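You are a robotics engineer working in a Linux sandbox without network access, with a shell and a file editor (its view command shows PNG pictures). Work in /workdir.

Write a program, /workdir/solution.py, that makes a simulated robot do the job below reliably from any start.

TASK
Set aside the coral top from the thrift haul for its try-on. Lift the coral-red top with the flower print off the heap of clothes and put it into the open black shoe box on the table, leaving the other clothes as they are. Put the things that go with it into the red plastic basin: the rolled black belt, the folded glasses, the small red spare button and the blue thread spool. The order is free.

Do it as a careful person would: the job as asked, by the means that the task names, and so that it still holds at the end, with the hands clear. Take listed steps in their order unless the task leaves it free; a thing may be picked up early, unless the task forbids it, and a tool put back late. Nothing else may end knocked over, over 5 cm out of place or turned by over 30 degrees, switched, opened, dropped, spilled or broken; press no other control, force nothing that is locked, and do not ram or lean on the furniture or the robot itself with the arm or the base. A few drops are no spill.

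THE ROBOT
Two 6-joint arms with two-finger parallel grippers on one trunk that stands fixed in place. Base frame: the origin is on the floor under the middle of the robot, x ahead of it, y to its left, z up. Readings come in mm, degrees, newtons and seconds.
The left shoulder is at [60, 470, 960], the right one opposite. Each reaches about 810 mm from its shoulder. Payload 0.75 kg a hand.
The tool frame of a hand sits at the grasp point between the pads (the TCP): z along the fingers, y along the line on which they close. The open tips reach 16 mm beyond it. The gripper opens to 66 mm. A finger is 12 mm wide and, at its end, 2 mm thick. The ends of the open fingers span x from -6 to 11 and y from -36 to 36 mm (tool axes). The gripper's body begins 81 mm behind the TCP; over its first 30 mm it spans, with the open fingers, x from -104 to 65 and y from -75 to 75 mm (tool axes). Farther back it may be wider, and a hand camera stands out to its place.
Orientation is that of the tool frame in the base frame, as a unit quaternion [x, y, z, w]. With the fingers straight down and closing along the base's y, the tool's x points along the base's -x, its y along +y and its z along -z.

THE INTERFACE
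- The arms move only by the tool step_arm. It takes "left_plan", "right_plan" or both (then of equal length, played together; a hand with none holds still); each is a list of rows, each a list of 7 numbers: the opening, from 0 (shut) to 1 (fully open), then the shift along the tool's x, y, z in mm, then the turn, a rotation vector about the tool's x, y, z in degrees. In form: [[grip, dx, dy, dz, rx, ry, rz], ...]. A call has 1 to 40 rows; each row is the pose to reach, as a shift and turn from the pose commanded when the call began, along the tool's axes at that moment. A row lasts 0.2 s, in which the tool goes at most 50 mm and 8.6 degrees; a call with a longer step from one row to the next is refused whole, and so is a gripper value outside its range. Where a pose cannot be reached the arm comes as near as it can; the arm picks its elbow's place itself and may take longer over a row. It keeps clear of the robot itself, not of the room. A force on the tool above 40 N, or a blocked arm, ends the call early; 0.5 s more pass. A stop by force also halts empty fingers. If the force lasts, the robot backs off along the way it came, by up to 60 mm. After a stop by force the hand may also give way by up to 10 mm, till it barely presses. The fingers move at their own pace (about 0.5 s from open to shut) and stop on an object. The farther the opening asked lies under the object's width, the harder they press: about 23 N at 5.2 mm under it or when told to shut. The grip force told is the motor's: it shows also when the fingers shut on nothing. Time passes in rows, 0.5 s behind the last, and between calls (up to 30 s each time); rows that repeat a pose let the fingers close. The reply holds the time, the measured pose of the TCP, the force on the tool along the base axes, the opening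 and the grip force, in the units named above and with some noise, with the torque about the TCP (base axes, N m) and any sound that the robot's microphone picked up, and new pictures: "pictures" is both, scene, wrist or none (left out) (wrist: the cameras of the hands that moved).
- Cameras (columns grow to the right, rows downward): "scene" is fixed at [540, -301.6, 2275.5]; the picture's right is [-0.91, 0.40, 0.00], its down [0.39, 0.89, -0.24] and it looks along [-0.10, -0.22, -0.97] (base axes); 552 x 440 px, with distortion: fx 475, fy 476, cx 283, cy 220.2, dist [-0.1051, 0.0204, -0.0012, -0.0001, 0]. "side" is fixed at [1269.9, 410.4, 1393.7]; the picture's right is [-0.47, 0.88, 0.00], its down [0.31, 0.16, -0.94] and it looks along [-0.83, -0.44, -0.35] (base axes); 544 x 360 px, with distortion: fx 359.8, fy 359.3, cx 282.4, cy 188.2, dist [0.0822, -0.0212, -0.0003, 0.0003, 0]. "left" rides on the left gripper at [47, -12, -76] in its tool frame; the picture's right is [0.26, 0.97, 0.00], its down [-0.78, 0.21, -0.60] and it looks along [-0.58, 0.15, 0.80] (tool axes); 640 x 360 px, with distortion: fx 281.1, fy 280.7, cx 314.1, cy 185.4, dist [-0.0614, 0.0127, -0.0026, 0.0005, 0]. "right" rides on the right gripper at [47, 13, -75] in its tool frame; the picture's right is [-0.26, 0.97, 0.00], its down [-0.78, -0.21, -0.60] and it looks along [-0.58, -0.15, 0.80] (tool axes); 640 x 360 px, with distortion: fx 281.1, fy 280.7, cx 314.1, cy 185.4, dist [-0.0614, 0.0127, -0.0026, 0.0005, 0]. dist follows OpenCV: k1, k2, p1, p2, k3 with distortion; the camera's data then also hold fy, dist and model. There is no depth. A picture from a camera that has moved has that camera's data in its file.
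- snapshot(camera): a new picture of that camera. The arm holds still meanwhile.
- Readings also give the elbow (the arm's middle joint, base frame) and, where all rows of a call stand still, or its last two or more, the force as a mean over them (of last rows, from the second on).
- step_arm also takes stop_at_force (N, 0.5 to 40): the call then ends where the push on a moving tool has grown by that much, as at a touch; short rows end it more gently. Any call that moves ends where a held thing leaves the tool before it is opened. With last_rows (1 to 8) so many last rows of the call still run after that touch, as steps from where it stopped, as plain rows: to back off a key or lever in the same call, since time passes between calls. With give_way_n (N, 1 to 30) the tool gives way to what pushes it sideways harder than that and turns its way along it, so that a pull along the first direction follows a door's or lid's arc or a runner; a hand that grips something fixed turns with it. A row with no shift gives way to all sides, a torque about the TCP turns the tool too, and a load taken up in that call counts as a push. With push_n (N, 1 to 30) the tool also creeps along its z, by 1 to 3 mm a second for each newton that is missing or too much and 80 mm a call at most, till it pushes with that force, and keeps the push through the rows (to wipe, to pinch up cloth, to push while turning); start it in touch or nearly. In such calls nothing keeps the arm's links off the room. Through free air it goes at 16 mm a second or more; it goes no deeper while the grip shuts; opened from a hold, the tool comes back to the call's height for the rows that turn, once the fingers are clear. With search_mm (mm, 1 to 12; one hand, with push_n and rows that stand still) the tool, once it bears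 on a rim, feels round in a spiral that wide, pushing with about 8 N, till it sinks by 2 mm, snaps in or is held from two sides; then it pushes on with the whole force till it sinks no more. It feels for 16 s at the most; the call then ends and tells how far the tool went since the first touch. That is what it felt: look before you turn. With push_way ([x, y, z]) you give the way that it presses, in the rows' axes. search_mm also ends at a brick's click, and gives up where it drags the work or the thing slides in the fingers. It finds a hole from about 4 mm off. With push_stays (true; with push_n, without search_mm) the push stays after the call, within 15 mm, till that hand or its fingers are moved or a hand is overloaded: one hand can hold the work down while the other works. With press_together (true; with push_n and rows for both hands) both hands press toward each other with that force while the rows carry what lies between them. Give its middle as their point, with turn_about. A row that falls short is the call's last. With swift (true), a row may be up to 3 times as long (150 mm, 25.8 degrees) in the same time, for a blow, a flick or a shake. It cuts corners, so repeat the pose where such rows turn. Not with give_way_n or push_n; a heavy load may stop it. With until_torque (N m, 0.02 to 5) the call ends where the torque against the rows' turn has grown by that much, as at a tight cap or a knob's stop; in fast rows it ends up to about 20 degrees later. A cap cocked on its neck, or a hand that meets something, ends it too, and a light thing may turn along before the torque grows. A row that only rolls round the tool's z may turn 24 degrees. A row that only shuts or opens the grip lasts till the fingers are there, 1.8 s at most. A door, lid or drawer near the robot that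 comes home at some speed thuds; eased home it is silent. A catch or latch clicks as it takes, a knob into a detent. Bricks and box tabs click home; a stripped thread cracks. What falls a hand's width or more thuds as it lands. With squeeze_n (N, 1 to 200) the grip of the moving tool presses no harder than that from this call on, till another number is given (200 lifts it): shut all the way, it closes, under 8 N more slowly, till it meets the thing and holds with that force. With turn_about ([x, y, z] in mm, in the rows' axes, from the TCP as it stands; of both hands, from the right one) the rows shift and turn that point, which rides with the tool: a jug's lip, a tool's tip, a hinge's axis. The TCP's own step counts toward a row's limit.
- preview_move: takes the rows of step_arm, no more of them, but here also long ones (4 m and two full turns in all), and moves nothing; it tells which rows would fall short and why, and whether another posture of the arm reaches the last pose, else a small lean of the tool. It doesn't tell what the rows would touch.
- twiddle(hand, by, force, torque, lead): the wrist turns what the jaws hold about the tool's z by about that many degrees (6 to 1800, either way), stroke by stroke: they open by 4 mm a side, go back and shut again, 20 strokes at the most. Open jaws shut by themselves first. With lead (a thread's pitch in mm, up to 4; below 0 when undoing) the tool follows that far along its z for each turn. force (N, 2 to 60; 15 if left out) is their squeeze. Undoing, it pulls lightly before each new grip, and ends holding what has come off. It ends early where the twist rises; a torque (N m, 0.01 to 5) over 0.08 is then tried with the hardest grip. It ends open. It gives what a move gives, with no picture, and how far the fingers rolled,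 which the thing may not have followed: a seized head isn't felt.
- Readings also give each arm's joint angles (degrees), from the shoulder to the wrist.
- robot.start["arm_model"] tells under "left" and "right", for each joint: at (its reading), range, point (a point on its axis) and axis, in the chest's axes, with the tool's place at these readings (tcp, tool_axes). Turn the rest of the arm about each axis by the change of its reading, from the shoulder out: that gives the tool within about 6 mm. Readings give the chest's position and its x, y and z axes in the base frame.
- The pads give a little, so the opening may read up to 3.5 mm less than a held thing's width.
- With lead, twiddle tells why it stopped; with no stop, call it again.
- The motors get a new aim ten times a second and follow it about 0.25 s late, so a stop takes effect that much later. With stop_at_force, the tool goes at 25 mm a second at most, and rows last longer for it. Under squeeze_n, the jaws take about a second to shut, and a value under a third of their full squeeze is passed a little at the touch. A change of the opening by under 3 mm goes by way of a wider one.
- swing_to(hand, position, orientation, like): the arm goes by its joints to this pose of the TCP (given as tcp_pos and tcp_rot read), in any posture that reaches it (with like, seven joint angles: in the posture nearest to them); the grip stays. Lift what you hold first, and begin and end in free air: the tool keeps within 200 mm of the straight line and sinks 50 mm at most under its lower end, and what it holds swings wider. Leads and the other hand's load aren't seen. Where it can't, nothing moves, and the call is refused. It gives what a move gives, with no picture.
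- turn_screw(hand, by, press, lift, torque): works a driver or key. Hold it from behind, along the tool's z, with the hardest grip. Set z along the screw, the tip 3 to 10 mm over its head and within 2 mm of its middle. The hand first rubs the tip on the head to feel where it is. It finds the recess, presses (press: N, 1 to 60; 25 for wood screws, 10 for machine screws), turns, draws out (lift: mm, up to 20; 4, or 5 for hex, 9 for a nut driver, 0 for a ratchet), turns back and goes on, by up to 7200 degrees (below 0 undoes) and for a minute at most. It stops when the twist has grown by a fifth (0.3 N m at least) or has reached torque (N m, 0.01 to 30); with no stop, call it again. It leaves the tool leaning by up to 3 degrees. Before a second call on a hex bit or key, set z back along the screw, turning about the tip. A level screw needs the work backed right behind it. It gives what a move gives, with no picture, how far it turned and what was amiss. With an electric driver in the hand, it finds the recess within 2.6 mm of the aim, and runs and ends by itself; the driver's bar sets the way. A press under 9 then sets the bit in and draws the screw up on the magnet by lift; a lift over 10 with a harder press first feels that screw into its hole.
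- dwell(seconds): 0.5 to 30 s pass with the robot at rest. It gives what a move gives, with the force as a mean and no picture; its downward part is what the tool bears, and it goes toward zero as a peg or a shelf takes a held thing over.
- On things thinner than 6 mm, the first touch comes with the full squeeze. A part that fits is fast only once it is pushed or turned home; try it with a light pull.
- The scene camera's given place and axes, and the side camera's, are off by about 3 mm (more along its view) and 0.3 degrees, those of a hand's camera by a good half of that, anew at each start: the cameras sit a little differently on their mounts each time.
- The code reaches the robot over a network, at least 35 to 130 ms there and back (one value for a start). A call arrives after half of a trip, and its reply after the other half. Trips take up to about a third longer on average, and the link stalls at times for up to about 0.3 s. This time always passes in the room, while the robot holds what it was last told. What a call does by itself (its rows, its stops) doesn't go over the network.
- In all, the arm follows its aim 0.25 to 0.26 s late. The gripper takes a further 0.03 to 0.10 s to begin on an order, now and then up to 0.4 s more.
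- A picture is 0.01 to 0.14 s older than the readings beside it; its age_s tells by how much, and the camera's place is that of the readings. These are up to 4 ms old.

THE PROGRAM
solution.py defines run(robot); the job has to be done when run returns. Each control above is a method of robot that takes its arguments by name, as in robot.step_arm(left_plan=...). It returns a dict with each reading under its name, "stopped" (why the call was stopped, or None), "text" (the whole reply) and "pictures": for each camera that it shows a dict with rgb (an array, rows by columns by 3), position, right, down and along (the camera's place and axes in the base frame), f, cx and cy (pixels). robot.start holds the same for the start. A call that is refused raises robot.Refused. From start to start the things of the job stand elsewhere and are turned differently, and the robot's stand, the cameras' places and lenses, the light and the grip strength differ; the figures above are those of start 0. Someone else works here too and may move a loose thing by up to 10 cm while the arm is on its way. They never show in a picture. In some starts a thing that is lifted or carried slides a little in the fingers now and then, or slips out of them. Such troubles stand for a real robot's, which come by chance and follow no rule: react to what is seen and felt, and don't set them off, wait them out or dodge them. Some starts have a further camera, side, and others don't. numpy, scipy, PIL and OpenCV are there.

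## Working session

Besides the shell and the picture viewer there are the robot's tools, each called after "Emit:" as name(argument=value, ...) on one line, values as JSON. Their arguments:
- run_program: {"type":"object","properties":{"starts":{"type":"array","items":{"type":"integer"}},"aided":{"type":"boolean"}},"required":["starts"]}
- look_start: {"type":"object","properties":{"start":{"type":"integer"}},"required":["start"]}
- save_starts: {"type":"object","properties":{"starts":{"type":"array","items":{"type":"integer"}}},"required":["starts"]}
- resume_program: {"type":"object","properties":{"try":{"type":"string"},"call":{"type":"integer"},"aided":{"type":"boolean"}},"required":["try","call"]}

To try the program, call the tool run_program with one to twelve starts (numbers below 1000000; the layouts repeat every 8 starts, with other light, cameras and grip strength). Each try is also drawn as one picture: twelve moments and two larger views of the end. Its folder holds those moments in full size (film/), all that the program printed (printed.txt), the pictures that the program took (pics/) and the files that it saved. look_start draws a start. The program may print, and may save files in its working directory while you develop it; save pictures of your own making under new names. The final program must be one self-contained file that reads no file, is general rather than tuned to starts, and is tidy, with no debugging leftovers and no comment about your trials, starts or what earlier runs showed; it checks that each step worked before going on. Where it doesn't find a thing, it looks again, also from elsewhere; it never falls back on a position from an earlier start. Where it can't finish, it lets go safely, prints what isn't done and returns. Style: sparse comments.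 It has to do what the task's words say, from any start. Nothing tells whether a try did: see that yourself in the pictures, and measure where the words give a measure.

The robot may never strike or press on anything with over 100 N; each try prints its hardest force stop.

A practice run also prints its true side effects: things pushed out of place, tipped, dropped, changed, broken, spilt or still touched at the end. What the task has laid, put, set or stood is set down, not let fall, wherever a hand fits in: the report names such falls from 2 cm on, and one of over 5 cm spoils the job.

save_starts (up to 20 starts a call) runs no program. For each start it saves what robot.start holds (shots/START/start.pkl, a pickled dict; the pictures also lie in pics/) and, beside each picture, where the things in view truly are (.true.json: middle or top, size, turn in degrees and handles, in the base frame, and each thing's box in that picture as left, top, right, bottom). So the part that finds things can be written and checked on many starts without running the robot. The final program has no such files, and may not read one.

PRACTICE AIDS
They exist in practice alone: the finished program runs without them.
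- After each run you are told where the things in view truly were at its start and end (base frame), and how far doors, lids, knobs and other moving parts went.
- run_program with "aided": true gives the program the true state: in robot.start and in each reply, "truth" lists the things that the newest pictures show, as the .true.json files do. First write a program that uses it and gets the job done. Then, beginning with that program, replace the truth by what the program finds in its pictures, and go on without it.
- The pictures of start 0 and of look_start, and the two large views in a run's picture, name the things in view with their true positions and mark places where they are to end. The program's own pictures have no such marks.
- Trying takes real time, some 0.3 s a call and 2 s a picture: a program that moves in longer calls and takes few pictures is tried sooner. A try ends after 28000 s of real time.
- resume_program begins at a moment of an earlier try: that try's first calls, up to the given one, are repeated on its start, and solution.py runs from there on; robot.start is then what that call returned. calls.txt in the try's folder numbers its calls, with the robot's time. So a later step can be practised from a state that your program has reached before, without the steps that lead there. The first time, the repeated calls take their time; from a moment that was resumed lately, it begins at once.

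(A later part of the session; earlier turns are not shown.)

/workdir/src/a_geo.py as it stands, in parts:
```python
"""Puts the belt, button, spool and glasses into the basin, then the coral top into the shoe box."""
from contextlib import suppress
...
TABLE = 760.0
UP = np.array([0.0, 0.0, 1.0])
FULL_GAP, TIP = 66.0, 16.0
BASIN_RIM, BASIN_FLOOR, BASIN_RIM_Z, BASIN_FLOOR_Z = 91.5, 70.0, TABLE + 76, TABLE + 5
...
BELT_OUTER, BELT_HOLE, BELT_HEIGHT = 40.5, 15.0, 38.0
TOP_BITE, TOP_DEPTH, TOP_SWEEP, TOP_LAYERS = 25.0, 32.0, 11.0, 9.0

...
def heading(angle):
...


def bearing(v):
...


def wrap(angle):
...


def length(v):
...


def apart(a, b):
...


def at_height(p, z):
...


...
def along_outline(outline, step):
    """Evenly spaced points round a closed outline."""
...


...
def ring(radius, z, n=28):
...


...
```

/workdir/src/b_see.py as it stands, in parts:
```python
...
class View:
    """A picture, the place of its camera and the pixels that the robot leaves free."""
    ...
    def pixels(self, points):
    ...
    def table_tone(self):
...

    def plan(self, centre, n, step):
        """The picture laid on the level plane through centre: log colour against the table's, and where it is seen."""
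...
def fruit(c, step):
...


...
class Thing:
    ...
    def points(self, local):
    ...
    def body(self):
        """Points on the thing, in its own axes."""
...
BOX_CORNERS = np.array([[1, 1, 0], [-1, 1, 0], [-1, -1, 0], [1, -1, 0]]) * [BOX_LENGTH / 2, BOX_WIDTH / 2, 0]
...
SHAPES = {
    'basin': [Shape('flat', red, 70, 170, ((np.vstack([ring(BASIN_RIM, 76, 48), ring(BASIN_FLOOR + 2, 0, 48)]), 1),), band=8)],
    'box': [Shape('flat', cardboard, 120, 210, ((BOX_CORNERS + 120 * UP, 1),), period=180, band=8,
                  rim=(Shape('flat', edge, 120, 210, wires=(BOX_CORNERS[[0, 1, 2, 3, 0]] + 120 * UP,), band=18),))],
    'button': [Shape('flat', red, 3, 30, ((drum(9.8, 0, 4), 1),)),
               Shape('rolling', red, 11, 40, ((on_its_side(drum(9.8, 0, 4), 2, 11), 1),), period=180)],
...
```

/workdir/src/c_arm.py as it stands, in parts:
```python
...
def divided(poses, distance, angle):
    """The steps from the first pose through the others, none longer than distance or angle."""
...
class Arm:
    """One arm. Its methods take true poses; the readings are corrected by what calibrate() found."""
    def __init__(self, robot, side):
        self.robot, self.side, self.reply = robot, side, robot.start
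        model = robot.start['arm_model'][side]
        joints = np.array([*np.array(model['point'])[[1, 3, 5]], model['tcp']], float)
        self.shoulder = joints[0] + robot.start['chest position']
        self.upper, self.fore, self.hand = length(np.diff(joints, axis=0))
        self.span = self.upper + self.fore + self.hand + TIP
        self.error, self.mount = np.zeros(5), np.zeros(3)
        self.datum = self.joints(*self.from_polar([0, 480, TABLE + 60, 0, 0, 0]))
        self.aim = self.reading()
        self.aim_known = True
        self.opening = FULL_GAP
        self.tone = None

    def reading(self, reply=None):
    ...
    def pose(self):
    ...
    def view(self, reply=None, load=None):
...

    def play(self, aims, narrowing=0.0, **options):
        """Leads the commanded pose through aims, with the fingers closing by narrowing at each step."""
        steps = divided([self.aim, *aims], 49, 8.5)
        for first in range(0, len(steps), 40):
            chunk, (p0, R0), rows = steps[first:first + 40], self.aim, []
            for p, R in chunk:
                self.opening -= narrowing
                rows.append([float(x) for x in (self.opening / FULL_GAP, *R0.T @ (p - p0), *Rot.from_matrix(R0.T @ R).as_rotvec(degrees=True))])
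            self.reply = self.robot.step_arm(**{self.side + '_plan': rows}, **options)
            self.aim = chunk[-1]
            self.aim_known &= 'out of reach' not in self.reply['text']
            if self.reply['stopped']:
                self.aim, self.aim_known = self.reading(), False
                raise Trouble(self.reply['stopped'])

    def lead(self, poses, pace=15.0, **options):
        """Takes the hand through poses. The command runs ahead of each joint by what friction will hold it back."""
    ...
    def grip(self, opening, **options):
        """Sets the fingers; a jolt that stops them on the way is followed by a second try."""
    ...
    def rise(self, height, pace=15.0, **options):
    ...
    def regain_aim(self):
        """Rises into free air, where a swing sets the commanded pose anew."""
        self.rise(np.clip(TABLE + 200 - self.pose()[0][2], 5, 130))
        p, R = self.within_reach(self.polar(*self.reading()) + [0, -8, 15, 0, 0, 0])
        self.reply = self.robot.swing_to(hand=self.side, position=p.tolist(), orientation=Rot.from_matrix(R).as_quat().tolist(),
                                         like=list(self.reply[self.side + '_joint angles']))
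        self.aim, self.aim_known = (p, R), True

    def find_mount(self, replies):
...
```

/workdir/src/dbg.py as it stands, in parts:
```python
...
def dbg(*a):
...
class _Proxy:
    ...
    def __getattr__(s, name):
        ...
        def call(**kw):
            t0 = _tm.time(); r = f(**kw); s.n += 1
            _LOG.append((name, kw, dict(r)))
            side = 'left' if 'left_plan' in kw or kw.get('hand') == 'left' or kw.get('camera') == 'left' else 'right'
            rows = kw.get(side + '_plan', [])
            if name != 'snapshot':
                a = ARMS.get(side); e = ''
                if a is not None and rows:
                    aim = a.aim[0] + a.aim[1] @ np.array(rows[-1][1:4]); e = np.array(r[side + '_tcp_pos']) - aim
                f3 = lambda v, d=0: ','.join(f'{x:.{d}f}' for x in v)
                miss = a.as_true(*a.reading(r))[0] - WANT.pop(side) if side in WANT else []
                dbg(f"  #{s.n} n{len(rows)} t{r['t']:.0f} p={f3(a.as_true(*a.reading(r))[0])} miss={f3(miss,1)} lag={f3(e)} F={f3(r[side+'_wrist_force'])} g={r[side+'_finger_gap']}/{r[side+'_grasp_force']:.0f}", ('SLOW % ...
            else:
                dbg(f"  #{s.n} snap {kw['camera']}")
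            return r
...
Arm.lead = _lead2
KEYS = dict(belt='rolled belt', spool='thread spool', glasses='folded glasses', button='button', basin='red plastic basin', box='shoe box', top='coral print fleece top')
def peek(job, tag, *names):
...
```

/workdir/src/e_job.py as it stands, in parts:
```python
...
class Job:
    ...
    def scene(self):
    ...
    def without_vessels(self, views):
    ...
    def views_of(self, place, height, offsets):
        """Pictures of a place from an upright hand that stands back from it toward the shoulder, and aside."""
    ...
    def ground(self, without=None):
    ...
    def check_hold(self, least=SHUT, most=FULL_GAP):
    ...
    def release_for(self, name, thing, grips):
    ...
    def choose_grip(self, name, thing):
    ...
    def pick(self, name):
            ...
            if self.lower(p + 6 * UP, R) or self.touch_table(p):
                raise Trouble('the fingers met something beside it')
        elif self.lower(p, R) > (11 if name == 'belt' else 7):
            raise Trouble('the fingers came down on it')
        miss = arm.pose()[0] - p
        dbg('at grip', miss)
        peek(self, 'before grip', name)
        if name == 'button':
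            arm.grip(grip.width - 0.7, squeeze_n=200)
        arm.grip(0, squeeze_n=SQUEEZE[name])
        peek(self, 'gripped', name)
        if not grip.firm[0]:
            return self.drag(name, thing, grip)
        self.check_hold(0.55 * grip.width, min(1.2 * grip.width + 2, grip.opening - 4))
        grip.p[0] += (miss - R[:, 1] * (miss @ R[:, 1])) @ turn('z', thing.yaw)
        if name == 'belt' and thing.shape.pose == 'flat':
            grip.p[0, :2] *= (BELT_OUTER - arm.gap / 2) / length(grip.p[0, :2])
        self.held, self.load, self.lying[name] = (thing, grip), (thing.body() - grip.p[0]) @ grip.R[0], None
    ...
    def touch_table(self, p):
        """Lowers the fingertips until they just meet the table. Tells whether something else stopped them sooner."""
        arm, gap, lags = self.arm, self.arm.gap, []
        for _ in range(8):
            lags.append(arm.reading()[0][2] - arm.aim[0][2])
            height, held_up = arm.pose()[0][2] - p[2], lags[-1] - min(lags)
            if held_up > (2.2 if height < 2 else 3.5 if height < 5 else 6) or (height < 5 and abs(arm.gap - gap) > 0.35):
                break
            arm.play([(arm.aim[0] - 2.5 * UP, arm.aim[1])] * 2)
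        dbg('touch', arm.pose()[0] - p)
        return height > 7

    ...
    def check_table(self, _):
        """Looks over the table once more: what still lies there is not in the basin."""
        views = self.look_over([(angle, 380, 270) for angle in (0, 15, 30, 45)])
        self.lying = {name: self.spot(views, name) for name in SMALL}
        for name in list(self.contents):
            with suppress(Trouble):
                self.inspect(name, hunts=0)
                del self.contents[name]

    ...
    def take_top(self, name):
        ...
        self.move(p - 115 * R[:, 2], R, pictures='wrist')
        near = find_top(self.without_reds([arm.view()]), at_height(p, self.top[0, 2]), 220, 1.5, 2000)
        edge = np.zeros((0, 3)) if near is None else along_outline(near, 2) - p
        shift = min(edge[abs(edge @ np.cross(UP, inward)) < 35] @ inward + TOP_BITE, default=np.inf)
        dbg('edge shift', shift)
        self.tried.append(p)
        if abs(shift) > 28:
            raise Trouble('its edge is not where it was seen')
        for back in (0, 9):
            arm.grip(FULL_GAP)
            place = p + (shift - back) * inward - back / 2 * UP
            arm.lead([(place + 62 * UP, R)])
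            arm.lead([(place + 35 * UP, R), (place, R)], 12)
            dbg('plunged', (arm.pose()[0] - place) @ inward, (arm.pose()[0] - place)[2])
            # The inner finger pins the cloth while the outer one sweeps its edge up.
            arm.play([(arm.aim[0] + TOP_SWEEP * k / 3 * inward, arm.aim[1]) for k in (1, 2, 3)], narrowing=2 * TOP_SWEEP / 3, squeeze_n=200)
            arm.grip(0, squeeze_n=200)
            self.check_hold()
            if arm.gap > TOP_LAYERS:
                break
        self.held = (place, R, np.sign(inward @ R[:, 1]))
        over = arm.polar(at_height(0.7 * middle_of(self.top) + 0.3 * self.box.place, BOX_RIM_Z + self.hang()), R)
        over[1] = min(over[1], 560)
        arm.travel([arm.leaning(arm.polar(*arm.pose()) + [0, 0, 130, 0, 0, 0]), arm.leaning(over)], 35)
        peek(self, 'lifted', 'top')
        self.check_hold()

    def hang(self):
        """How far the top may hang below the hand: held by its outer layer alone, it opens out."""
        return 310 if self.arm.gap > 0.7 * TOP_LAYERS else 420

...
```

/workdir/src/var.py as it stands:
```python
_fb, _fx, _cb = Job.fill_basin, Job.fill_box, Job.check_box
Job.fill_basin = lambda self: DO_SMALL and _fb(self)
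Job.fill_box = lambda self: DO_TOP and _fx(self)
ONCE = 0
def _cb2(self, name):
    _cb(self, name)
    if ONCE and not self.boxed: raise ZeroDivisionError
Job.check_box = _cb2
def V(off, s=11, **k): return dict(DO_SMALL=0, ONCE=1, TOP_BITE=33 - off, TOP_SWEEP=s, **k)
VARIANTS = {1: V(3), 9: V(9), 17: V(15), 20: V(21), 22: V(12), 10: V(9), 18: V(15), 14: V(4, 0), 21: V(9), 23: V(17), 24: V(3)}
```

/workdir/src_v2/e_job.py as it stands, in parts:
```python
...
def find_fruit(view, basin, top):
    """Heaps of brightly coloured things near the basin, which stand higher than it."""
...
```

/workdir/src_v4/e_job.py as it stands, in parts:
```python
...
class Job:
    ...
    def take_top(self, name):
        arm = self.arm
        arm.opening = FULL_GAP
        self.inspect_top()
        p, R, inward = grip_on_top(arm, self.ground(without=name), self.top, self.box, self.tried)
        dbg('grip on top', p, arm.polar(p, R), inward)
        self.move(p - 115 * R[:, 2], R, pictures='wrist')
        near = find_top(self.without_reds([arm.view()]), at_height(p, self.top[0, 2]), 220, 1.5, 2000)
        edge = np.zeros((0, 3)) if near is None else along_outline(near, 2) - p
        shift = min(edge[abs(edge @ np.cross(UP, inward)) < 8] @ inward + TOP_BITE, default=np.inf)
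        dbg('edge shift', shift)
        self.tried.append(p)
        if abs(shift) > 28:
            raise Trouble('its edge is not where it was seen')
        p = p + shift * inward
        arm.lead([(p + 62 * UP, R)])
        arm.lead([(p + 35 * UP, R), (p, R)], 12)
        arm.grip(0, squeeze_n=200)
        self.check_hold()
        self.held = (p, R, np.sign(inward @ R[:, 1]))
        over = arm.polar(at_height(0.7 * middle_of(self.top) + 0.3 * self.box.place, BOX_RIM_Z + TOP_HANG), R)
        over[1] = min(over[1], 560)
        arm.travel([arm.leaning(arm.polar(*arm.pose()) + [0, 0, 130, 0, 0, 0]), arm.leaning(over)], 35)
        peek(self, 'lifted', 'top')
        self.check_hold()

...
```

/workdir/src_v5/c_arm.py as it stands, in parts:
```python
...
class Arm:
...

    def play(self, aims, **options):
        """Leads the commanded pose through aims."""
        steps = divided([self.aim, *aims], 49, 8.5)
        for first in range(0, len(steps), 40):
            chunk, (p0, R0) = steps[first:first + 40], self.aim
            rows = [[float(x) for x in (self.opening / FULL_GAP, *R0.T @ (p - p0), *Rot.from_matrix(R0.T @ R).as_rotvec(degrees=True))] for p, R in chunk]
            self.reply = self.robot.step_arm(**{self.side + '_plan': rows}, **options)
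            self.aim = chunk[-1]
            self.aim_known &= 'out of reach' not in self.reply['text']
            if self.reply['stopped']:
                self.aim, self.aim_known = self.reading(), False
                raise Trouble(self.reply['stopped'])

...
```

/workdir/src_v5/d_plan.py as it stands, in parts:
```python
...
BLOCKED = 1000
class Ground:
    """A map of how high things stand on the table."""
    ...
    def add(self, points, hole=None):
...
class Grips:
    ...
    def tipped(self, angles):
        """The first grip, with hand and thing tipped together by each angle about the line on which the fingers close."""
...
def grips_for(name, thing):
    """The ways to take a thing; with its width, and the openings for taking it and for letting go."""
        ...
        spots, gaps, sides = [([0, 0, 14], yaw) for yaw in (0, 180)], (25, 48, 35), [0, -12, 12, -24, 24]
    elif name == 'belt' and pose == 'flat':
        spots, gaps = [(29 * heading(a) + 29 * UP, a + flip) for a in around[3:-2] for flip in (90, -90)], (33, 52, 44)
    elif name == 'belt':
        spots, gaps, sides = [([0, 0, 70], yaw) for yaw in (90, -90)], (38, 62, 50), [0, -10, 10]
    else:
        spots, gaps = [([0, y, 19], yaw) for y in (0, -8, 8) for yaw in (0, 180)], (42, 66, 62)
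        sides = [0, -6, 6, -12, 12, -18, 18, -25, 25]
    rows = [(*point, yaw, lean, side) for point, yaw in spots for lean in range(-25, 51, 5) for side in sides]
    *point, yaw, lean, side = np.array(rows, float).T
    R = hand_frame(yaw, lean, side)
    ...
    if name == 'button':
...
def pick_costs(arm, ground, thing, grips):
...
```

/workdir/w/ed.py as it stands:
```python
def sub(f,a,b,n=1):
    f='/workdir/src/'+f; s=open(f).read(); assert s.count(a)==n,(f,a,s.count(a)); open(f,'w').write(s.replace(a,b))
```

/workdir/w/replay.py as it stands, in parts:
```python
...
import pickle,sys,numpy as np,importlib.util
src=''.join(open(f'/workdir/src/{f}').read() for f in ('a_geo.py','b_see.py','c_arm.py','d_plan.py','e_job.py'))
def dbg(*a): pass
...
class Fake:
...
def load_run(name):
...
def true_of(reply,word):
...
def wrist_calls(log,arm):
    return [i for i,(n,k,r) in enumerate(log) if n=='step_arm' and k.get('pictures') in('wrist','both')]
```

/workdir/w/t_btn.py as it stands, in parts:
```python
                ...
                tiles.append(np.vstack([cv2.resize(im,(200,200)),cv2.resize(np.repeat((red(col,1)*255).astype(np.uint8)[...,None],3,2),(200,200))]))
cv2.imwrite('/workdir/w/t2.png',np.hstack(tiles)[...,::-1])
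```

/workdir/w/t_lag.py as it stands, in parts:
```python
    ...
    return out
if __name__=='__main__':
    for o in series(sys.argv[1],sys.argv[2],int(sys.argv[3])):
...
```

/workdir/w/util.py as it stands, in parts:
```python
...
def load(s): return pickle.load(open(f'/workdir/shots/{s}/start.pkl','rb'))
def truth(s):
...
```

```bash
cd /workdir && grep -n -m1 -A42 '^inspect button' runs/020_start32/out.txt | cut -c1-190
```

```text
25:inspect button [ 657.9 -654.   760. ] 0 flat 0.7731353 2.0
26-  #15 n17 t60 p=660,-652,811 miss=2.5,-1.1,1.2 lag=2,-1,0 F=0,0,4 g=33.1/0  
27-check [0.5 1.8 0. ] 0.7987344 1.0
28-  #16 n3 t61 p=657,-650,802 miss=-0.6,-0.3,-0.3 lag=1,-1,-0 F=-16,2,4 g=33.1/0  
29-  #17 n3 t62 p=656,-649,791 miss=-1.5,1.4,-1.8 lag=-1,-0,-2 F=-16,1,5 g=33.1/0  
30-  #18 n3 t64 p=657,-649,782 miss=-0.2,1.6,-1.6 lag=-1,1,-3 F=-25,4,5 g=33.1/0  
31-  #19 n2 t65 p=659,-649,783 miss= lag=1,1,-0 F=-10,0,4 g=33.1/0  
32-  #20 n2 t66 p=658,-648,780 miss= lag=0,2,-1 F=-15,2,6 g=33.1/0  
33-touch [0.7 1.9 1.7]
34-at grip [0.7 1.9 1.7]
35-  #21 snap right
36-   PEEK before grip button:[659, -653, 762] y99.0 t0 z[760.0, 764.0]
37-  #22 n1 t68 p=659,-648,779 miss= lag=1,2,-2 F=-20,2,2 g=21.1/2  STOP stopped in row 1 (right hand): the held thing left the tool; the commanded pose is now the measured one
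38-  #23 n1 t69 p=658,-648,779 miss= lag=-1,0,0 F=-22,2,1 g=21.1/2  STOP stopped in row 1 (right hand): the held thing left the tool; the commanded pose is now the measured one
39-button: stopped in row 1 (right hand): the held thing left the tool; the commanded pose is now the measured one
40-  #24 n1 t71 p=657,-648,779 miss= lag=-1,0,-0 F=-20,2,1 g=35.5/0  
41-  #25 n12 t74 p=656,-648,920 miss=-1.0,-0.4,10.8 lag=-4,0,-21 F=-6,-1,-8 g=35.5/0  
42-  #26 n0 t74 p=646,-647,904 miss= lag= F=36,-5,0 g=35.5/0  
43-  #27 n2 t76 p=645,-647,914 miss=-1.1,0.0,0.1 lag=-4,-1,-34 F=-8,0,-8 g=35.5/0  
44-  #28 n15 t79 p=582,-610,904 miss=-0.0,0.3,-1.0 lag=-0,1,-26 F=26,-6,-1 g=65.5/0  
45-  #29 n8 t82 p=582,-650,901 miss=-1.9,2.0,-3.8 lag=-2,3,-9 F=-27,11,-4 g=65.5/0  
46-  #30 snap scene
47-box still [ 0.6 -0.4  0. ] 0.4250581 1.1954732
48-basin still [2.2 1.4 0. ] 0.5690631 1.6459873
49-inspect button [ 658.1 -653.9  760. ] 0 flat 0.77287865 2.0
50-  #31 n18 t86 p=657,-651,806 miss=-0.9,-0.4,-4.2 lag=-2,-0,-6 F=9,-2,4 g=32.4/0  
51-check [ -5. -24.   0.] -5.589264e-09 1.0
52-button: it has moved
53-  #32 n1 t88 p=657,-651,806 miss= lag=-2,-0,-6 F=-13,1,-0 g=46.6/0  
54-  #33 n8 t90 p=655,-649,883 miss=-1.1,1.9,-6.5 lag=-5,1,-38 F=-6,-0,-9 g=46.6/0  
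55-  #34 n17 t94 p=583,-610,905 miss=0.5,-0.4,0.4 lag=0,0,-25 F=27,-6,-1 g=65.5/0  
56-  #35 n6 t96 p=585,-652,901 miss=0.6,0.1,-3.5 lag=-0,1,-9 F=-15,6,-1 g=65.5/0  
57-  #36 snap scene
58-box still [ 0.7 -0.6  0. ] 0.41378644 1.1900427
59-basin still [2.4 1.4 0. ] 0.58564705 1.6039863
60-inspect button [ 651.3 -607.8  760. ] 0 flat 0.0 1.2742206
61-  #37 n16 t100 p=348,-624,1028 miss=-2.3,2.5,-1.8 lag=0,2,-8 F=13,-6,6 g=65.5/0  
62-  #38 n5 t102 p=349,-626,1026 miss=-1.9,1.0,-4.1 lag=-3,3,-4 F=-11,8,-8 g=65.5/0  
63-  #39 n7 t104 p=382,-547,1027 miss=0.9,-1.1,-3.4 lag=-1,-1,-14 F=7,-3,-2 g=65.5/0  
64-  #40 n6 t105 p=390,-462,1031 miss=0.1,-1.3,0.5 lag=-1,-2,-13 F=7,-1,-2 g=65.5/0  
65-  #41 n6 t107 p=376,-375,1032 miss=-0.0,0.9,2.3 lag=-1,-1,-11 F=-5,-3,-6 g=65.5/0  
66-spot button None
67-  #42 n7 t109 p=466,-222,1003 miss=-2.4,-4.0,-7.2 lag=-2,-5,-8 F=-18,-11,-8 g=65.5/0  
```

```bash
cd /workdir && cat > w/t_moves.py <<'EOF'
import sys,glob,os,re,pickle; sys.path.insert(0,'/workdir/w')
from replay import *
seen=set()
for d in sorted(glob.glob('/workdir/runs/0*_start*')):
    if not os.path.exists(d+'/log.pkl'): continue
    try: log=pickle.load(open(d+'/log.pkl','rb'))
    except Exception: continue
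    if not isinstance(log,list) or len(log)<60 or 'truth' not in log[0][2]: continue
    last={}; basin=true_of(log[0][2],'basin'); s=int(d.split('start')[1])
    if not basin: continue
    sh=np.array([60,470*np.sign(basin['centre'][1]),960.]); found=False
    for i,(nm,k,r) in enumerate(log):
        for t in r.get('truth',[]) or []:
            n=t['name']; c=np.array(t['centre'])
            if n in last and 25<apart(c,last[n])<112 and abs(c[2]-last[n][2])<1.5 and c[2]<830 and abs(t.get('yaw',0)-last[n,0])<60 and apart(c,basin['centre'])>70 and 'top' not in n:
                print(d[14:],i,n,last[n],'->',c,'d %.0f'%apart(c,last[n]),'dyaw %.0f'%(t.get('yaw',0)-last[n,0]),'r %.0f'%apart(c,sh),'basin %.0f'%apart(c,basin['centre'])); found=True
            last[n]=c; last[n,0]=t.get('yaw',0)
    seen.add((s,found))
print(sorted(seen))
EOF
python3 w/t_moves.py; grep -h '^touch' runs/01[89]_start*/out.txt runs/020*/out.txt | tr '\n' ' '
```

```text
014_start0 26 button [ 659. -653.  762.] -> [ 670. -695.  762.] d 43 dyaw 8 r 650 basin 108
015_start3 32 button [540. 591. 762.] -> [520. 688. 762.] d 99 dyaw 0 r 509 basin 158
015_start5 71 rolled belt [ 670. -415.  779.] -> [ 593. -458.  779.] d 88 dyaw 1 r 533 basin 286
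016_start2 46 rolled belt [403. 705. 779.] -> [418. 630. 779.] d 76 dyaw 21 r 392 basin 257
016_start4 102 folded glasses [400. 560. 781.] -> [392. 657. 781.] d 97 dyaw 2 r 381 basin 297
016_start7 115 folded glasses [ 460. -530.  781.] -> [ 482. -584.  781.] d 58 dyaw -1 r 437 basin 183
017_start7 21 button [ 656. -637.  762.] -> [ 646. -578.  762.] d 60 dyaw -3 r 596 basin 180
017_start7 122 folded glasses [ 465. -528.  780.] -> [ 495. -498.  781.] d 42 dyaw -1 r 436 basin 257
018_start11 58 rolled belt [418. 767. 779.] -> [445. 785. 780.] d 32 dyaw 25 r 497 basin 267
018_start14 72 thread spool [594. 744. 781.] -> [594. 800. 781.] d 56 dyaw -6 r 628 basin 322
018_start15 47 rolled belt [ 582. -432.  779.] -> [ 618. -369.  779.] d 73 dyaw -7 r 567 basin 377
018_start15 123 folded glasses [ 466. -525.  781.] -> [ 501. -492.  782.] d 48 dyaw -1 r 442 basin 261
019_start27 50 rolled belt [418. 770. 779.] -> [464. 806. 779.] d 58 dyaw 3 r 525 basin 264
020_start32 31 button [ 659. -653.  762.] -> [ 694. -746.  762.] d 99 dyaw 1 r 691 basin 121
[(0, False), (0, True), (1, False), (2, True), (3, False), (3, True), (4, True), (5, False), (5, True), (6, False), (7, False), (7, True), (9, False), (10, False), (11, True), (13, False), (14, True), (15, True), (17, False), (20, False), (21, False), (22, False), (24, False), (27, True), (32, False), (32, True)]
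touch [-0.   0.9  2.7] touch [ 2.3  0.4 -0. ] touch [ 1.1  0.7 -4.5] touch [ 0.6 -0.2  3.1] touch [0.8 0.5 2.9] touch [-2.  -0.  -1.4] touch [-0.2  0.   0.5] touch [ 0.7 -0.   6.2] touch [1.3 1.  6.1] touch [0.9 0.6 0.1] touch [ 2.8  1.  -0. ] touch [ 0.4 -1.1 -0.3] touch [0.4 0.1 0.3] touch [0.7 1.9 1.7] 
```

```bash
cd /workdir && python3 - <<'EOF'
import sys,re; sys.path.insert(0,'w')
from replay import *
name='020_start32'; log,arm=load_run(name); tgt=np.array([694,-746,762.]); tiles=[]
for n in wrist_calls(log,arm):
    if n<31 or n>75: continue
    v=arm.view(log[n][2]); uv=v.pixels(tgt)
    if not np.isnan(uv[0]) and 0<uv[0]<640 and 0<uv[1]<360:
        im=log[n][2]['pictures'][arm.side]['rgb'].copy(); cv2.circle(im,tuple(uv.astype(int).tolist()),18,(0,255,0),1); cv2.putText(im,str(n),(5,25),0,0.8,(0,255,0),2); tiles.append(cv2.resize(im,(480,270)))
sc=[r for nm,k,r in log[:80] if nm=='snapshot' and k['camera']=='scene'][-1]['pictures']['scene']
v=View(sc); v.tone=v.table_tone(); col,seen=v.plan(np.array([650,-720,770.]),135,1.5); im=((np.exp(col)*(v.tone+4)-4)).clip(0,255).astype(np.uint8)
t=np.zeros((270,480,3),np.uint8); t[:,:271]=im[::-1][:270]; tiles=tiles[:8]+[t]
while len(tiles)%3: tiles.append(t*0)
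cv2.imwrite('w/t2.png',np.vstack([np.hstack(tiles[i:i+3]) for i in range(0,len(tiles),3)])[...,::-1])
EOF
```

```text
(no output)
```

View /workdir/w/t2.png

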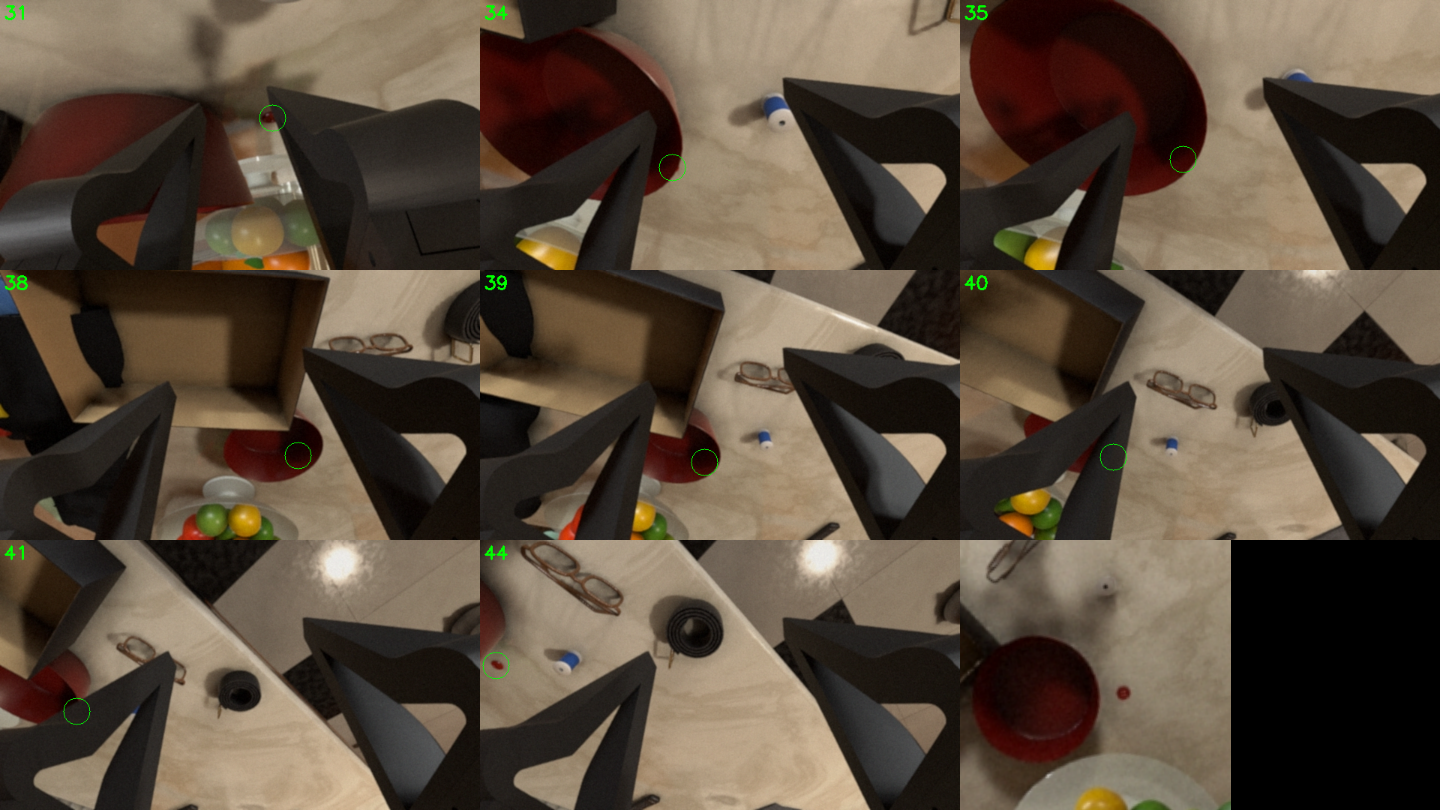

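```bash
cd /workdir && python3 - <<'EOF'
import sys; sys.path.insert(0,'w')
from ed import sub
sub('a_geo.py','TOP_BITE, TOP_DEPTH, TOP_SWEEP, TOP_LAYERS = 25.0, 32.0, 11.0, 9.0','TOP_BITE, TOP_DEPTH, TOP_LAYERS = 27.5, 32.0, 9.0')
sub('c_arm.py','''    def play(self, aims, narrowing=0.0, **options):
        """Leads the commanded pose through aims, with the fingers closing by narrowing at each step."""
        steps = divided([self.aim, *aims], 49, 8.5)
        for first in range(0, len(steps), 40):
            chunk, (p0, R0), rows = steps[first:first + 40], self.aim, []
            for p, R in chunk:
                self.opening -= narrowing
                rows.append([float(x) for x in (self.opening / FULL_GAP, *R0.T @ (p - p0), *Rot.from_matrix(R0.T @ R).as_rotvec(degrees=True))])
''','''    def play(self, aims, **options):
        """Leads the commanded pose through aims."""
        steps = divided([self.aim, *aims], 49, 8.5)
        for first in range(0, len(steps), 40):
            chunk, (p0, R0) = steps[first:first + 40], self.aim
            rows = [[float(x) for x in (self.opening / FULL_GAP, *R0.T @ (p - p0), *Rot.from_matrix(R0.T @ R).as_rotvec(degrees=True))] for p, R in chunk]
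''')
sub('e_job.py','''            # The inner finger pins the cloth while the outer one sweeps its edge up.
            arm.play([(arm.aim[0] + TOP_SWEEP * k / 3 * inward, arm.aim[1]) for k in (1, 2, 3)], narrowing=2 * TOP_SWEEP / 3, squeeze_n=200)
''','')
EOF
grep -E '^(spot|inspect) button' runs/020_start32/out.txt | head -14 | cut -c1-130; nproc
cat > w/t_feas.py <<'EOF'
import sys,time; sys.path.insert(0,'/workdir/w')
import replay
from replay import *
from util import load,truth
from multiprocessing import Pool
KEY=(('button','button'),('belt','rolled belt'),('spool','thread spool'),('glasses','folded glasses'))
def make(s):
    st=load(s); T=truth(s); f=Fake(st); f.Refused=KeyError; f.snapshot=lambda camera: st
    job=Job(f); at=lambda n: at_height(T[n]['centre'],760)
    job.basin=Thing(SHAPES['basin'][0],at('red plastic basin')); job.box=Thing(SHAPES['box'][0],at('shoe box'),T['shoe box']['yaw'])
    job.heap=at('coral print fleece top'); job.fruit=find_fruit(job.without_vessels([job.scene()])[0],job.basin.place,job.heap)
    job.arm=min(job.arms,key=lambda a:apart(a.shoulder,job.basin.place)); job.outward=bearing(job.basin.place-job.arm.shoulder)
    job.way=np.sign(wrap(job.outward-bearing(job.heap-job.arm.shoulder)))
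    for n,k in KEY:
        if k in T: job.lying[n]=Thing(SHAPES[n][0],at(k),T[k]['yaw'])
    return job
def moved(job,name,count,seed=0):
    rng=np.random.default_rng(seed); th=job.lying[name]; full=job.ground(name); full.maps[0][full.maps[0]>TABLE+100]*=1
    g=Ground(job.arm.shoulder); g.add(job.basin.points(ring(BASIN_RIM,76))); g.add(job.box.points(BOX_CORNERS+120*UP))
    if job.fruit is not None: g.add(at_height(job.fruit.mean(0),0)+ring(140,TABLE+122))
    for n,t in job.lying.items():
        if n!=name: g.add(t.points(t.body()))
    out=[]
    while len(out)<count:
        t=replace(th,place=th.place+rng.uniform(40,100)*heading(rng.uniform(0,360)))
        if g.rise(t.points(t.body()*[1,1,0]),10)<=0.5: out.append(t)
    return out
def one(a):
    s,name=a; cv2.setNumThreads(1); job=make(s)
    if name not in job.lying: return f'{s} {name} -'
    ts=moved(job,name,40); job.lying={}; ground=job.ground(); g=grips_for(name,ts[0]); bad=[]; soft=0
    for t in ts:
        c=pick_costs(job.arm,ground,t,g)
        if c.min()>=BLOCKED: bad.append(f"({apart(t.place,job.arm.shoulder):.0f},{apart(t.place,job.basin.place):.0f})")
        elif not g.firm[c.argmin()]: soft+=1
    return f'{s} {name} no way {len(bad)}/40 drag {soft} (r,basin): '+' '.join(bad[:9])
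if __name__=='__main__':
    with Pool(2) as p: print('\n'.join(p.map(one,[(s,n) for n in sys.argv[1:] for s in (0,9,10,3,12,5,14,7)],1)))
EOF
time python3 w/t_feas.py button spool
```

```text
spot button (array([ 658.2, -653.3,  760. ]), 0, 'flat', np.float32(0.6012886), np.float32(4.4423966))
inspect button [ 657.9 -654.   760. ] 0 flat 0.7731353 2.0
inspect button [ 658.1 -653.9  760. ] 0 flat 0.77287865 2.0
inspect button [ 651.3 -607.8  760. ] 0 flat 0.0 1.2742206
spot button None
spot button (array([ 694.1, -743.7,  760. ]), 0, 'flat', np.float32(0.49413913), np.float32(1.1138822))
inspect button [ 723.6 -795.   760. ] 0 flat 0.0 0.33762705
spot button None
spot button (array([ 694. , -743.4,  760. ]), 0, 'flat', np.float32(0.47895455), np.float32(1.1078359))
inspect button [ 702.  -861.4  760. ] 0 flat 0.0 0.31336576
spot button None
spot button None
spot button (array([ 693.3, -742.2,  760. ]), 0, 'flat', np.float32(0.5065262), np.float32(1.096665))
inspect button [ 722.8 -795.4  760. ] 0 flat 0.0 0.3242256
2
0 button no way 9/40 drag 0 (r,basin): (691,146) (685,144) (660,120) (703,165) (722,193) (661,127) (725,192) (694,127) (713,171)
9 button no way 0/40 drag 0 (r,basin): 
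10 button no way 0/40 drag 0 (r,basin): 
3 button no way 0/40 drag 0 (r,basin): 
12 button no way 0/40 drag 0 (r,basin): 
5 button no way 0/40 drag 0 (r,basin): 
14 button no way 1/40 drag 0 (r,basin): (627,112)
7 button no way 1/40 drag 0 (r,basin): (685,126)
0 spool no way 0/40 drag 0 (r,basin): 
9 spool no way 5/40 drag 0 (r,basin): (757,280) (763,296) (762,274) (765,307) (744,271)
10 spool no way 0/40 drag 0 (r,basin): 
3 spool no way 4/40 drag 0 (r,basin): (696,130) (738,197) (732,168) (743,211)
12 spool no way 0/40 drag 0 (r,basin): 
5 spool no way 0/40 drag 0 (r,basin): 
14 spool no way 0/40 drag 0 (r,basin): 
7 spool no way 0/40 drag 0 (r,basin): 
real	0m9.501s
user	0m17.978s
sys	0m0.300s
```

```bash
cd /workdir && cat > w/t_vis.py <<'EOF'
import sys; sys.path.insert(0,'/workdir/w')
from t_feas import *
def fake_view(job,p,R):
    arm=job.arm; st=arm.robot.start; p0,R0=arm.reading(st); pic=dict(st['pictures'][arm.side]); M=R@R0.T
    pic['position']=p+M@(np.array(pic['position'])-p0)
    for k in ('right','down','along'): pic[k]=M@np.array(pic[k])
    return arm.view({**st,'pictures':{arm.side:pic},arm.side+'_tcp_pos':p,arm.side+'_tcp_rot':Rot.from_matrix(R).as_quat()})
def rig(job):
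    cur={}; arm=job.arm; real=arm.view
    job.move=lambda p,R,**k: cur.update(pose=(p,R))
    def view(reply=None,load=None): return real(reply) if reply else fake_view(job,*cur['pose'])
    arm.view=view
def share(views,t):
    out=[]
    for v in views:
        uv=np.nan_to_num(v.pixels(t.points(t.body())),nan=-9).round().astype(int); ok=(uv>=0).all(1)&(uv<[640,360]).all(1)
        out.append((v.free[uv[ok,1],uv[ok,0]]>0).sum()/len(uv))
    return out
def one(a):
    s,name=a; cv2.setNumThreads(1); job=make(s)
    if name not in job.lying: return f'{s} {name} -'
    ts=moved(job,name,40); job.lying={}; rig(job); hid=[]; norel=[]; noway=0; soft=0
    for t in ts:
        try:
            g=job.choose_grip(name,t); soft+=not g.firm[0]
            if name=='button': job.release_for(name,t,g.tipped(np.arange(-40,41,5)))
        except Trouble as e:
            if 'set it down' in str(e): norel.append(f"({apart(t.place,job.arm.shoulder):.0f})")
            else: noway+=1
            continue
        sh=share(job.without_vessels(job.close_views(t.place) if hasattr(job,'close_views') else job.views_of(t.place,145,[(85,20),(25,-20)])),t)
        if sum(sh)<0.9: hid.append(f"({apart(t.place,job.arm.shoulder):.0f},{apart(t.place,job.basin.place):.0f}:{sum(sh):.1f})")
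    return f'{s} {name} noway {noway} drag {soft} norel {len(norel)} '+' '.join(norel[:4])+f' hidden {len(hid)} '+' '.join(hid[:5])
if __name__=='__main__':
    with Pool(2) as p: print('\n'.join(p.map(one,[(s,n) for n in sys.argv[1:] for s in (0,9,10,3,12,5,14,7)],1)))
EOF
time python3 w/t_vis.py button spool belt glasses
```

```text
0 button noway 9 drag 0 norel 0  hidden 0 
9 button noway 0 drag 0 norel 0  hidden 0 
10 button noway 0 drag 0 norel 0  hidden 0 
3 button noway 0 drag 0 norel 0  hidden 0 
12 button noway 0 drag 0 norel 0  hidden 0 
5 button noway 0 drag 0 norel 0  hidden 0 
14 button noway 1 drag 0 norel 0  hidden 0 
7 button noway 1 drag 0 norel 0  hidden 0 
0 spool noway 0 drag 0 norel 0  hidden 0 
9 spool noway 5 drag 0 norel 0  hidden 0 
10 spool noway 0 drag 0 norel 0  hidden 0 
3 spool noway 4 drag 0 norel 0  hidden 0 
12 spool noway 0 drag 0 norel 0  hidden 0 
5 spool noway 0 drag 0 norel 0  hidden 0 
14 spool noway 0 drag 0 norel 0  hidden 0 
7 spool noway 0 drag 0 norel 0  hidden 0 
0 belt noway 0 drag 0 norel 0  hidden 0 
9 belt noway 0 drag 0 norel 0  hidden 0 
10 belt noway 0 drag 0 norel 0  hidden 0 
3 belt noway 0 drag 0 norel 0  hidden 0 
12 belt noway 0 drag 0 norel 0  hidden 0 
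5 belt noway 0 drag 0 norel 0  hidden 0 
14 belt noway 0 drag 0 norel 0  hidden 0 
7 belt noway 0 drag 0 norel 0  hidden 0 
0 glasses noway 0 drag 0 norel 0  hidden 0 
9 glasses noway 4 drag 5 norel 0  hidden 0 
10 glasses noway 3 drag 4 norel 0  hidden 0 
3 glasses noway 0 drag 0 norel 0  hidden 0 
12 glasses noway 3 drag 4 norel 0  hidden 0 
5 glasses noway 0 drag 0 norel 0  hidden 0 
14 glasses noway 3 drag 5 norel 0  hidden 0 
7 glasses noway 0 drag 6 norel 0  hidden 0 
real	5m1.045s
user	8m47.037s
sys	0m54.407s
```

```bash
cd /workdir && ps aux --sort=-%cpu | head -4 | cut -c1-150; python3 - <<'EOF'
import sys; sys.path.insert(0,'w')
from ed import sub
sub('d_plan.py',"for lean in range(-25, 51, 5) for side in sides]","for lean in range(-25, 66, 5) for side in sides]")
EOF
time python3 w/t_feas.py button spool glasses | grep -v 'way 0/40 drag 0'
```

```text
USER       PID %CPU %MEM    VSZ   RSS TTY      STAT START   TIME COMMAND
root      6511  0.4  0.0      0     0 ?        I    21:03   0:14 [kdamond.0]
root         1  0.2  0.3  66196 13844 ?        S<Ll 13:34   1:27 /process_api --firecracker-init --addr 0.0.0.0:2024 --max-ws-buffer-size 32768 --bloc
0 button no way 8/40 drag 0 (r,basin): (691,146) (685,144) (660,120) (703,165) (661,127) (725,192) (694,127) (713,171)
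14 button no way 1/40 drag 0 (r,basin): (627,112)
7 button no way 1/40 drag 0 (r,basin): (685,126)
9 spool no way 4/40 drag 0 (r,basin): (757,280) (763,296) (762,274) (765,307)
3 spool no way 2/40 drag 0 (r,basin): (696,130) (732,168)
9 glasses no way 4/40 drag 5 (r,basin): (392,185) (306,272) (366,212) (362,215)
10 glasses no way 3/40 drag 4 (r,basin): (339,185) (252,272) (312,212)
12 glasses no way 3/40 drag 4 (r,basin): (392,185) (306,272) (366,212)
14 glasses no way 3/40 drag 5 (r,basin): (384,193) (298,280) (358,220)
7 glasses no way 0/40 drag 6 (r,basin): 
real	0m15.640s
user	0m29.691s
sys	0m0.401s
```

```bash
cd /workdir && python3 - <<'EOF'
import sys; sys.path.insert(0,'w')
from ed import sub
sub('d_plan.py',"for lean in range(-25, 66, 5) for side in sides]","for lean in range(-25, 51, 5) for side in sides]")
sub('a_geo.py','TOP_BITE, TOP_DEPTH, TOP_LAYERS = 27.5, 32.0, 9.0','TOP_BITE, TOP_DEPTH, TOP_LAYERS = 27.5, 32.0, 6.5')
sub('e_job.py','''        for back in (0, 9):
            arm.grip(FULL_GAP)
            place = p + (shift - back) * inward - back / 2 * UP
            arm.lead([(place + 62 * UP, R)])
            arm.lead([(place + 35 * UP, R), (place, R)], 12)
            dbg('plunged', (arm.pose()[0] - place) @ inward, (arm.pose()[0] - place)[2])
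            arm.grip(0, squeeze_n=200)
            self.check_hold()
            if arm.gap > TOP_LAYERS:
                break
        self.held = (place, R, np.sign(inward @ R[:, 1]))
''','''        p = p + shift * inward
        arm.lead([(p + 62 * UP, R)])
        arm.lead([(p + 35 * UP, R), (p, R)], 12)
        dbg('plunged', (arm.pose()[0] - p) @ inward, (arm.pose()[0] - p)[2])
        arm.grip(0, squeeze_n=200)
        self.check_hold()
        self.held = (p, R, np.sign(inward @ R[:, 1]))
''')
sub('e_job.py','self.arm.gap > 0.7 * TOP_LAYERS','self.arm.gap > TOP_LAYERS')
sub('e_job.py','held_up > (2.2 if height < 2 else 3.5 if height < 5 else 6)','held_up > (2.2 if height < 0.8 else 4 if height < 5 else 6)')
sub('e_job.py','''            arm.grip(grip.width - 0.7, squeeze_n=200)
''','''            with suppress(Trouble):
                arm.grip(grip.width - 0.7, squeeze_n=200)
''')
EOF
grep -B4 -A5 'STOP' runs/020_start18/out.txt | cut -c1-230; grep -c . runs/020_start18/calls.txt; grep -h 'STOP' runs/019*/out.txt runs/020*/out.txt | grep -v 'left the tool' | cut -c1-220
```

```text
  #18 n8 t52 p=351,-171,892 miss=2.0,1.1,0.0 lag=3,3,-4 F=-14,28,0 g=66.1/0  
  #19 n8 t54 p=350,-176,848 miss=1.2,-3.8,17.6 lag=4,-2,18 F=2,-3,13 g=65.9/0 SLOW 88 
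plunged 0.653119521946953 17.588884923339037
  #20 n3 t55 p=360,-176,844 miss= lag=3,-3,15 F=7,-11,12 g=43.7/0 SLOW 164 
  #21 n1 t57 p=365,-174,845 miss= lag=9,-1,16 F=-3,6,2 g=2.0/0 SLOW 234 STOP stopped in row 1 (left hand): the held thing left the tool; the commanded pose is now the measured one
  #22 n1 t59 p=365,-174,848 miss= lag=-1,-1,2 F=-7,12,0 g=1.6/0 SLOW 96 
top: it is not in the fingers
  #23 n1 t60 p=361,-176,848 miss= lag=-4,-2,3 F=-3,3,0 g=29.2/0 SLOW 76 
  #24 n12 t62 p=364,-172,973 miss=3.9,2.3,13.4 lag=-0,-0,-24 F=17,-31,1 g=29.5/0 SLOW 213 
  #25 n0 t64 p=360,-165,947 miss= lag= F=-4,7,-1 g=29.5/0 SLOW 66 STOP stopped (left hand): the force on the tool passed its limit at 40 N (the readings are from after the stop); the commanded pose is now the measured one
  #26 n6 t66 p=358,-159,948 miss=-0.5,1.8,-32.2 lag=0,-1,-64 F=19,-34,2 g=29.5/0 SLOW 30 
  #27 n24 t72 p=348,303,1070 miss=5.5,-7.0,-20.4 lag=10,-10,-28 F=14,-10,4 g=65.5/0  
  #28 n13 t75 p=347,659,1059 miss=2.7,-15.5,-1.3 lag=0,-11,-2 F=-9,-7,-5 g=65.5/0  
  #29 snap scene
box still [0.2 2.4 0. ] 0.5309167 1.7876635
29
  #25 n0 t64 p=360,-165,947 miss= lag= F=-4,7,-1 g=29.5/0 SLOW 66 STOP stopped (left hand): the force on the tool passed its limit at 40 N (the readings are from after the stop); the commanded pose is now the measured on
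```

```bash
cd /workdir && python3 - <<'EOF'
import sys; sys.path.insert(0,'w')
from ed import sub
sub('c_arm.py','''        self.aim, self.aim_known = (p, R), True
''','''        self.aim_known = not self.reply['stopped']
        self.aim = (p, R) if self.aim_known else self.reading()
''')
from replay import *
from util import load,truth
for s in (3,11,19,27,35):
    st=load(s); T=truth(s); t=T['coral print fleece top']; f=Fake(st)
    print(s,t['centre'],t['corners'],[ (a.side,a.shoulder.round().tolist(),round(a.span),length(along_outline(np.array(t['corners']),5)-a.shoulder).min().round()) for a in (Arm(f,'left'),Arm(f,'right'))], st['chest position'])
T=truth(3)
for k,t in T.items(): print(k,t.get('centre'),t.get('corners',''))
EOF
ls shots/3/pics
```

```text
3 [1008.0, 114.0, 850.0] [[1151.0, 154.0, 838.0], [1001.0, 283.0, 830.0], [856.0, 97.0, 840.0], [1014.0, -21.0, 851.0]] [('left', [60.0, 470.0, 960.0], 822, np.float64(888.0)), ('right', [60.0, -470.0, 960.0], 822, np.float64(985.0))] [-0.1, -0.1, 960.1]
11 [1008.0, 114.0, 850.0] [[1151.0, 154.0, 838.0], [1001.0, 283.0, 830.0], [856.0, 97.0, 840.0], [1014.0, -21.0, 851.0]] [('left', [60.0, 470.0, 960.0], 822, np.float64(888.0)), ('right', [60.0, -470.0, 960.0], 822, np.float64(985.0))] [-0.1, 0.1, 959.9]
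19 [1008.0, 114.0, 850.0] [[1151.0, 154.0, 838.0], [1001.0, 283.0, 830.0], [856.0, 97.0, 840.0], [1014.0, -21.0, 851.0]] [('left', [60.0, 470.0, 960.0], 822, np.float64(888.0)), ('right', [60.0, -470.0, 960.0], 821, np.float64(985.0))] [-0.0, 0.1, 960.1]
27 [1008.0, 114.0, 850.0] [[1151.0, 154.0, 838.0], [1001.0, 283.0, 830.0], [856.0, 97.0, 840.0], [1014.0, -21.0, 851.0]] [('left', [60.0, 470.0, 960.0], 822, np.float64(888.0)), ('right', [60.0, -470.0, 960.0], 822, np.float64(985.0))] [-0.1, -0.1, 960.1]
35 [1008.0, 114.0, 850.0] [[1151.0, 154.0, 838.0], [1001.0, 283.0, 830.0], [856.0, 97.0, 840.0], [1014.0, -21.0, 851.0]] [('left', [60.0, 470.0, 960.0], 822, np.float64(888.0)), ('right', [60.0, -470.0, 960.0], 822, np.float64(985.0))] [-0.0, 0.1, 959.9]
rolled belt [418.0, 770.0, 779.0] 
red plastic basin [672.0, 644.0, 798.0] 
folded glasses [378.0, 612.0, 781.0] 
button [540.0, 591.0, 762.0] 
thread spool [610.0, 820.0, 781.0] 
coral print fleece top [1008.0, 114.0, 850.0] [[1151.0, 154.0, 838.0], [1001.0, 283.0, 830.0], [856.0, 97.0, 840.0], [1014.0, -21.0, 851.0]]
shoe box [643.0, 405.0, 820.0] 
000_left.json
000_left.png
000_left.true.json
000_right.json
000_right.png
000_right.true.json
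000_scene.json
000_scene.png
000_scene.true.json
000_side.json
000_side.png
000_side.true.json
```

View /workdir/shots/3/pics/000_scene.png

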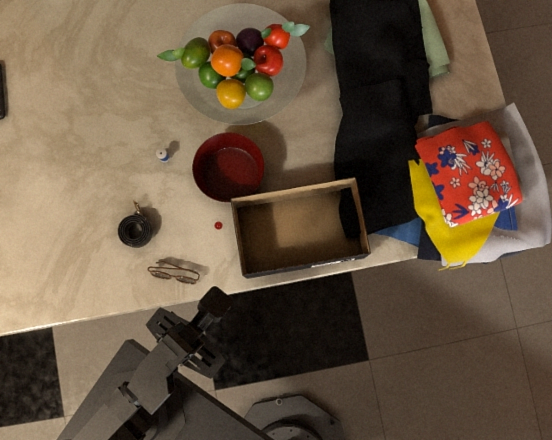

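```bash
cd /workdir && echo 'VARIANTS = {}' > src/var.py && ./build.sh a_geo.py b_see.py c_arm.py d_plan.py e_job.py dbg.py var.py
```

```text
built
```

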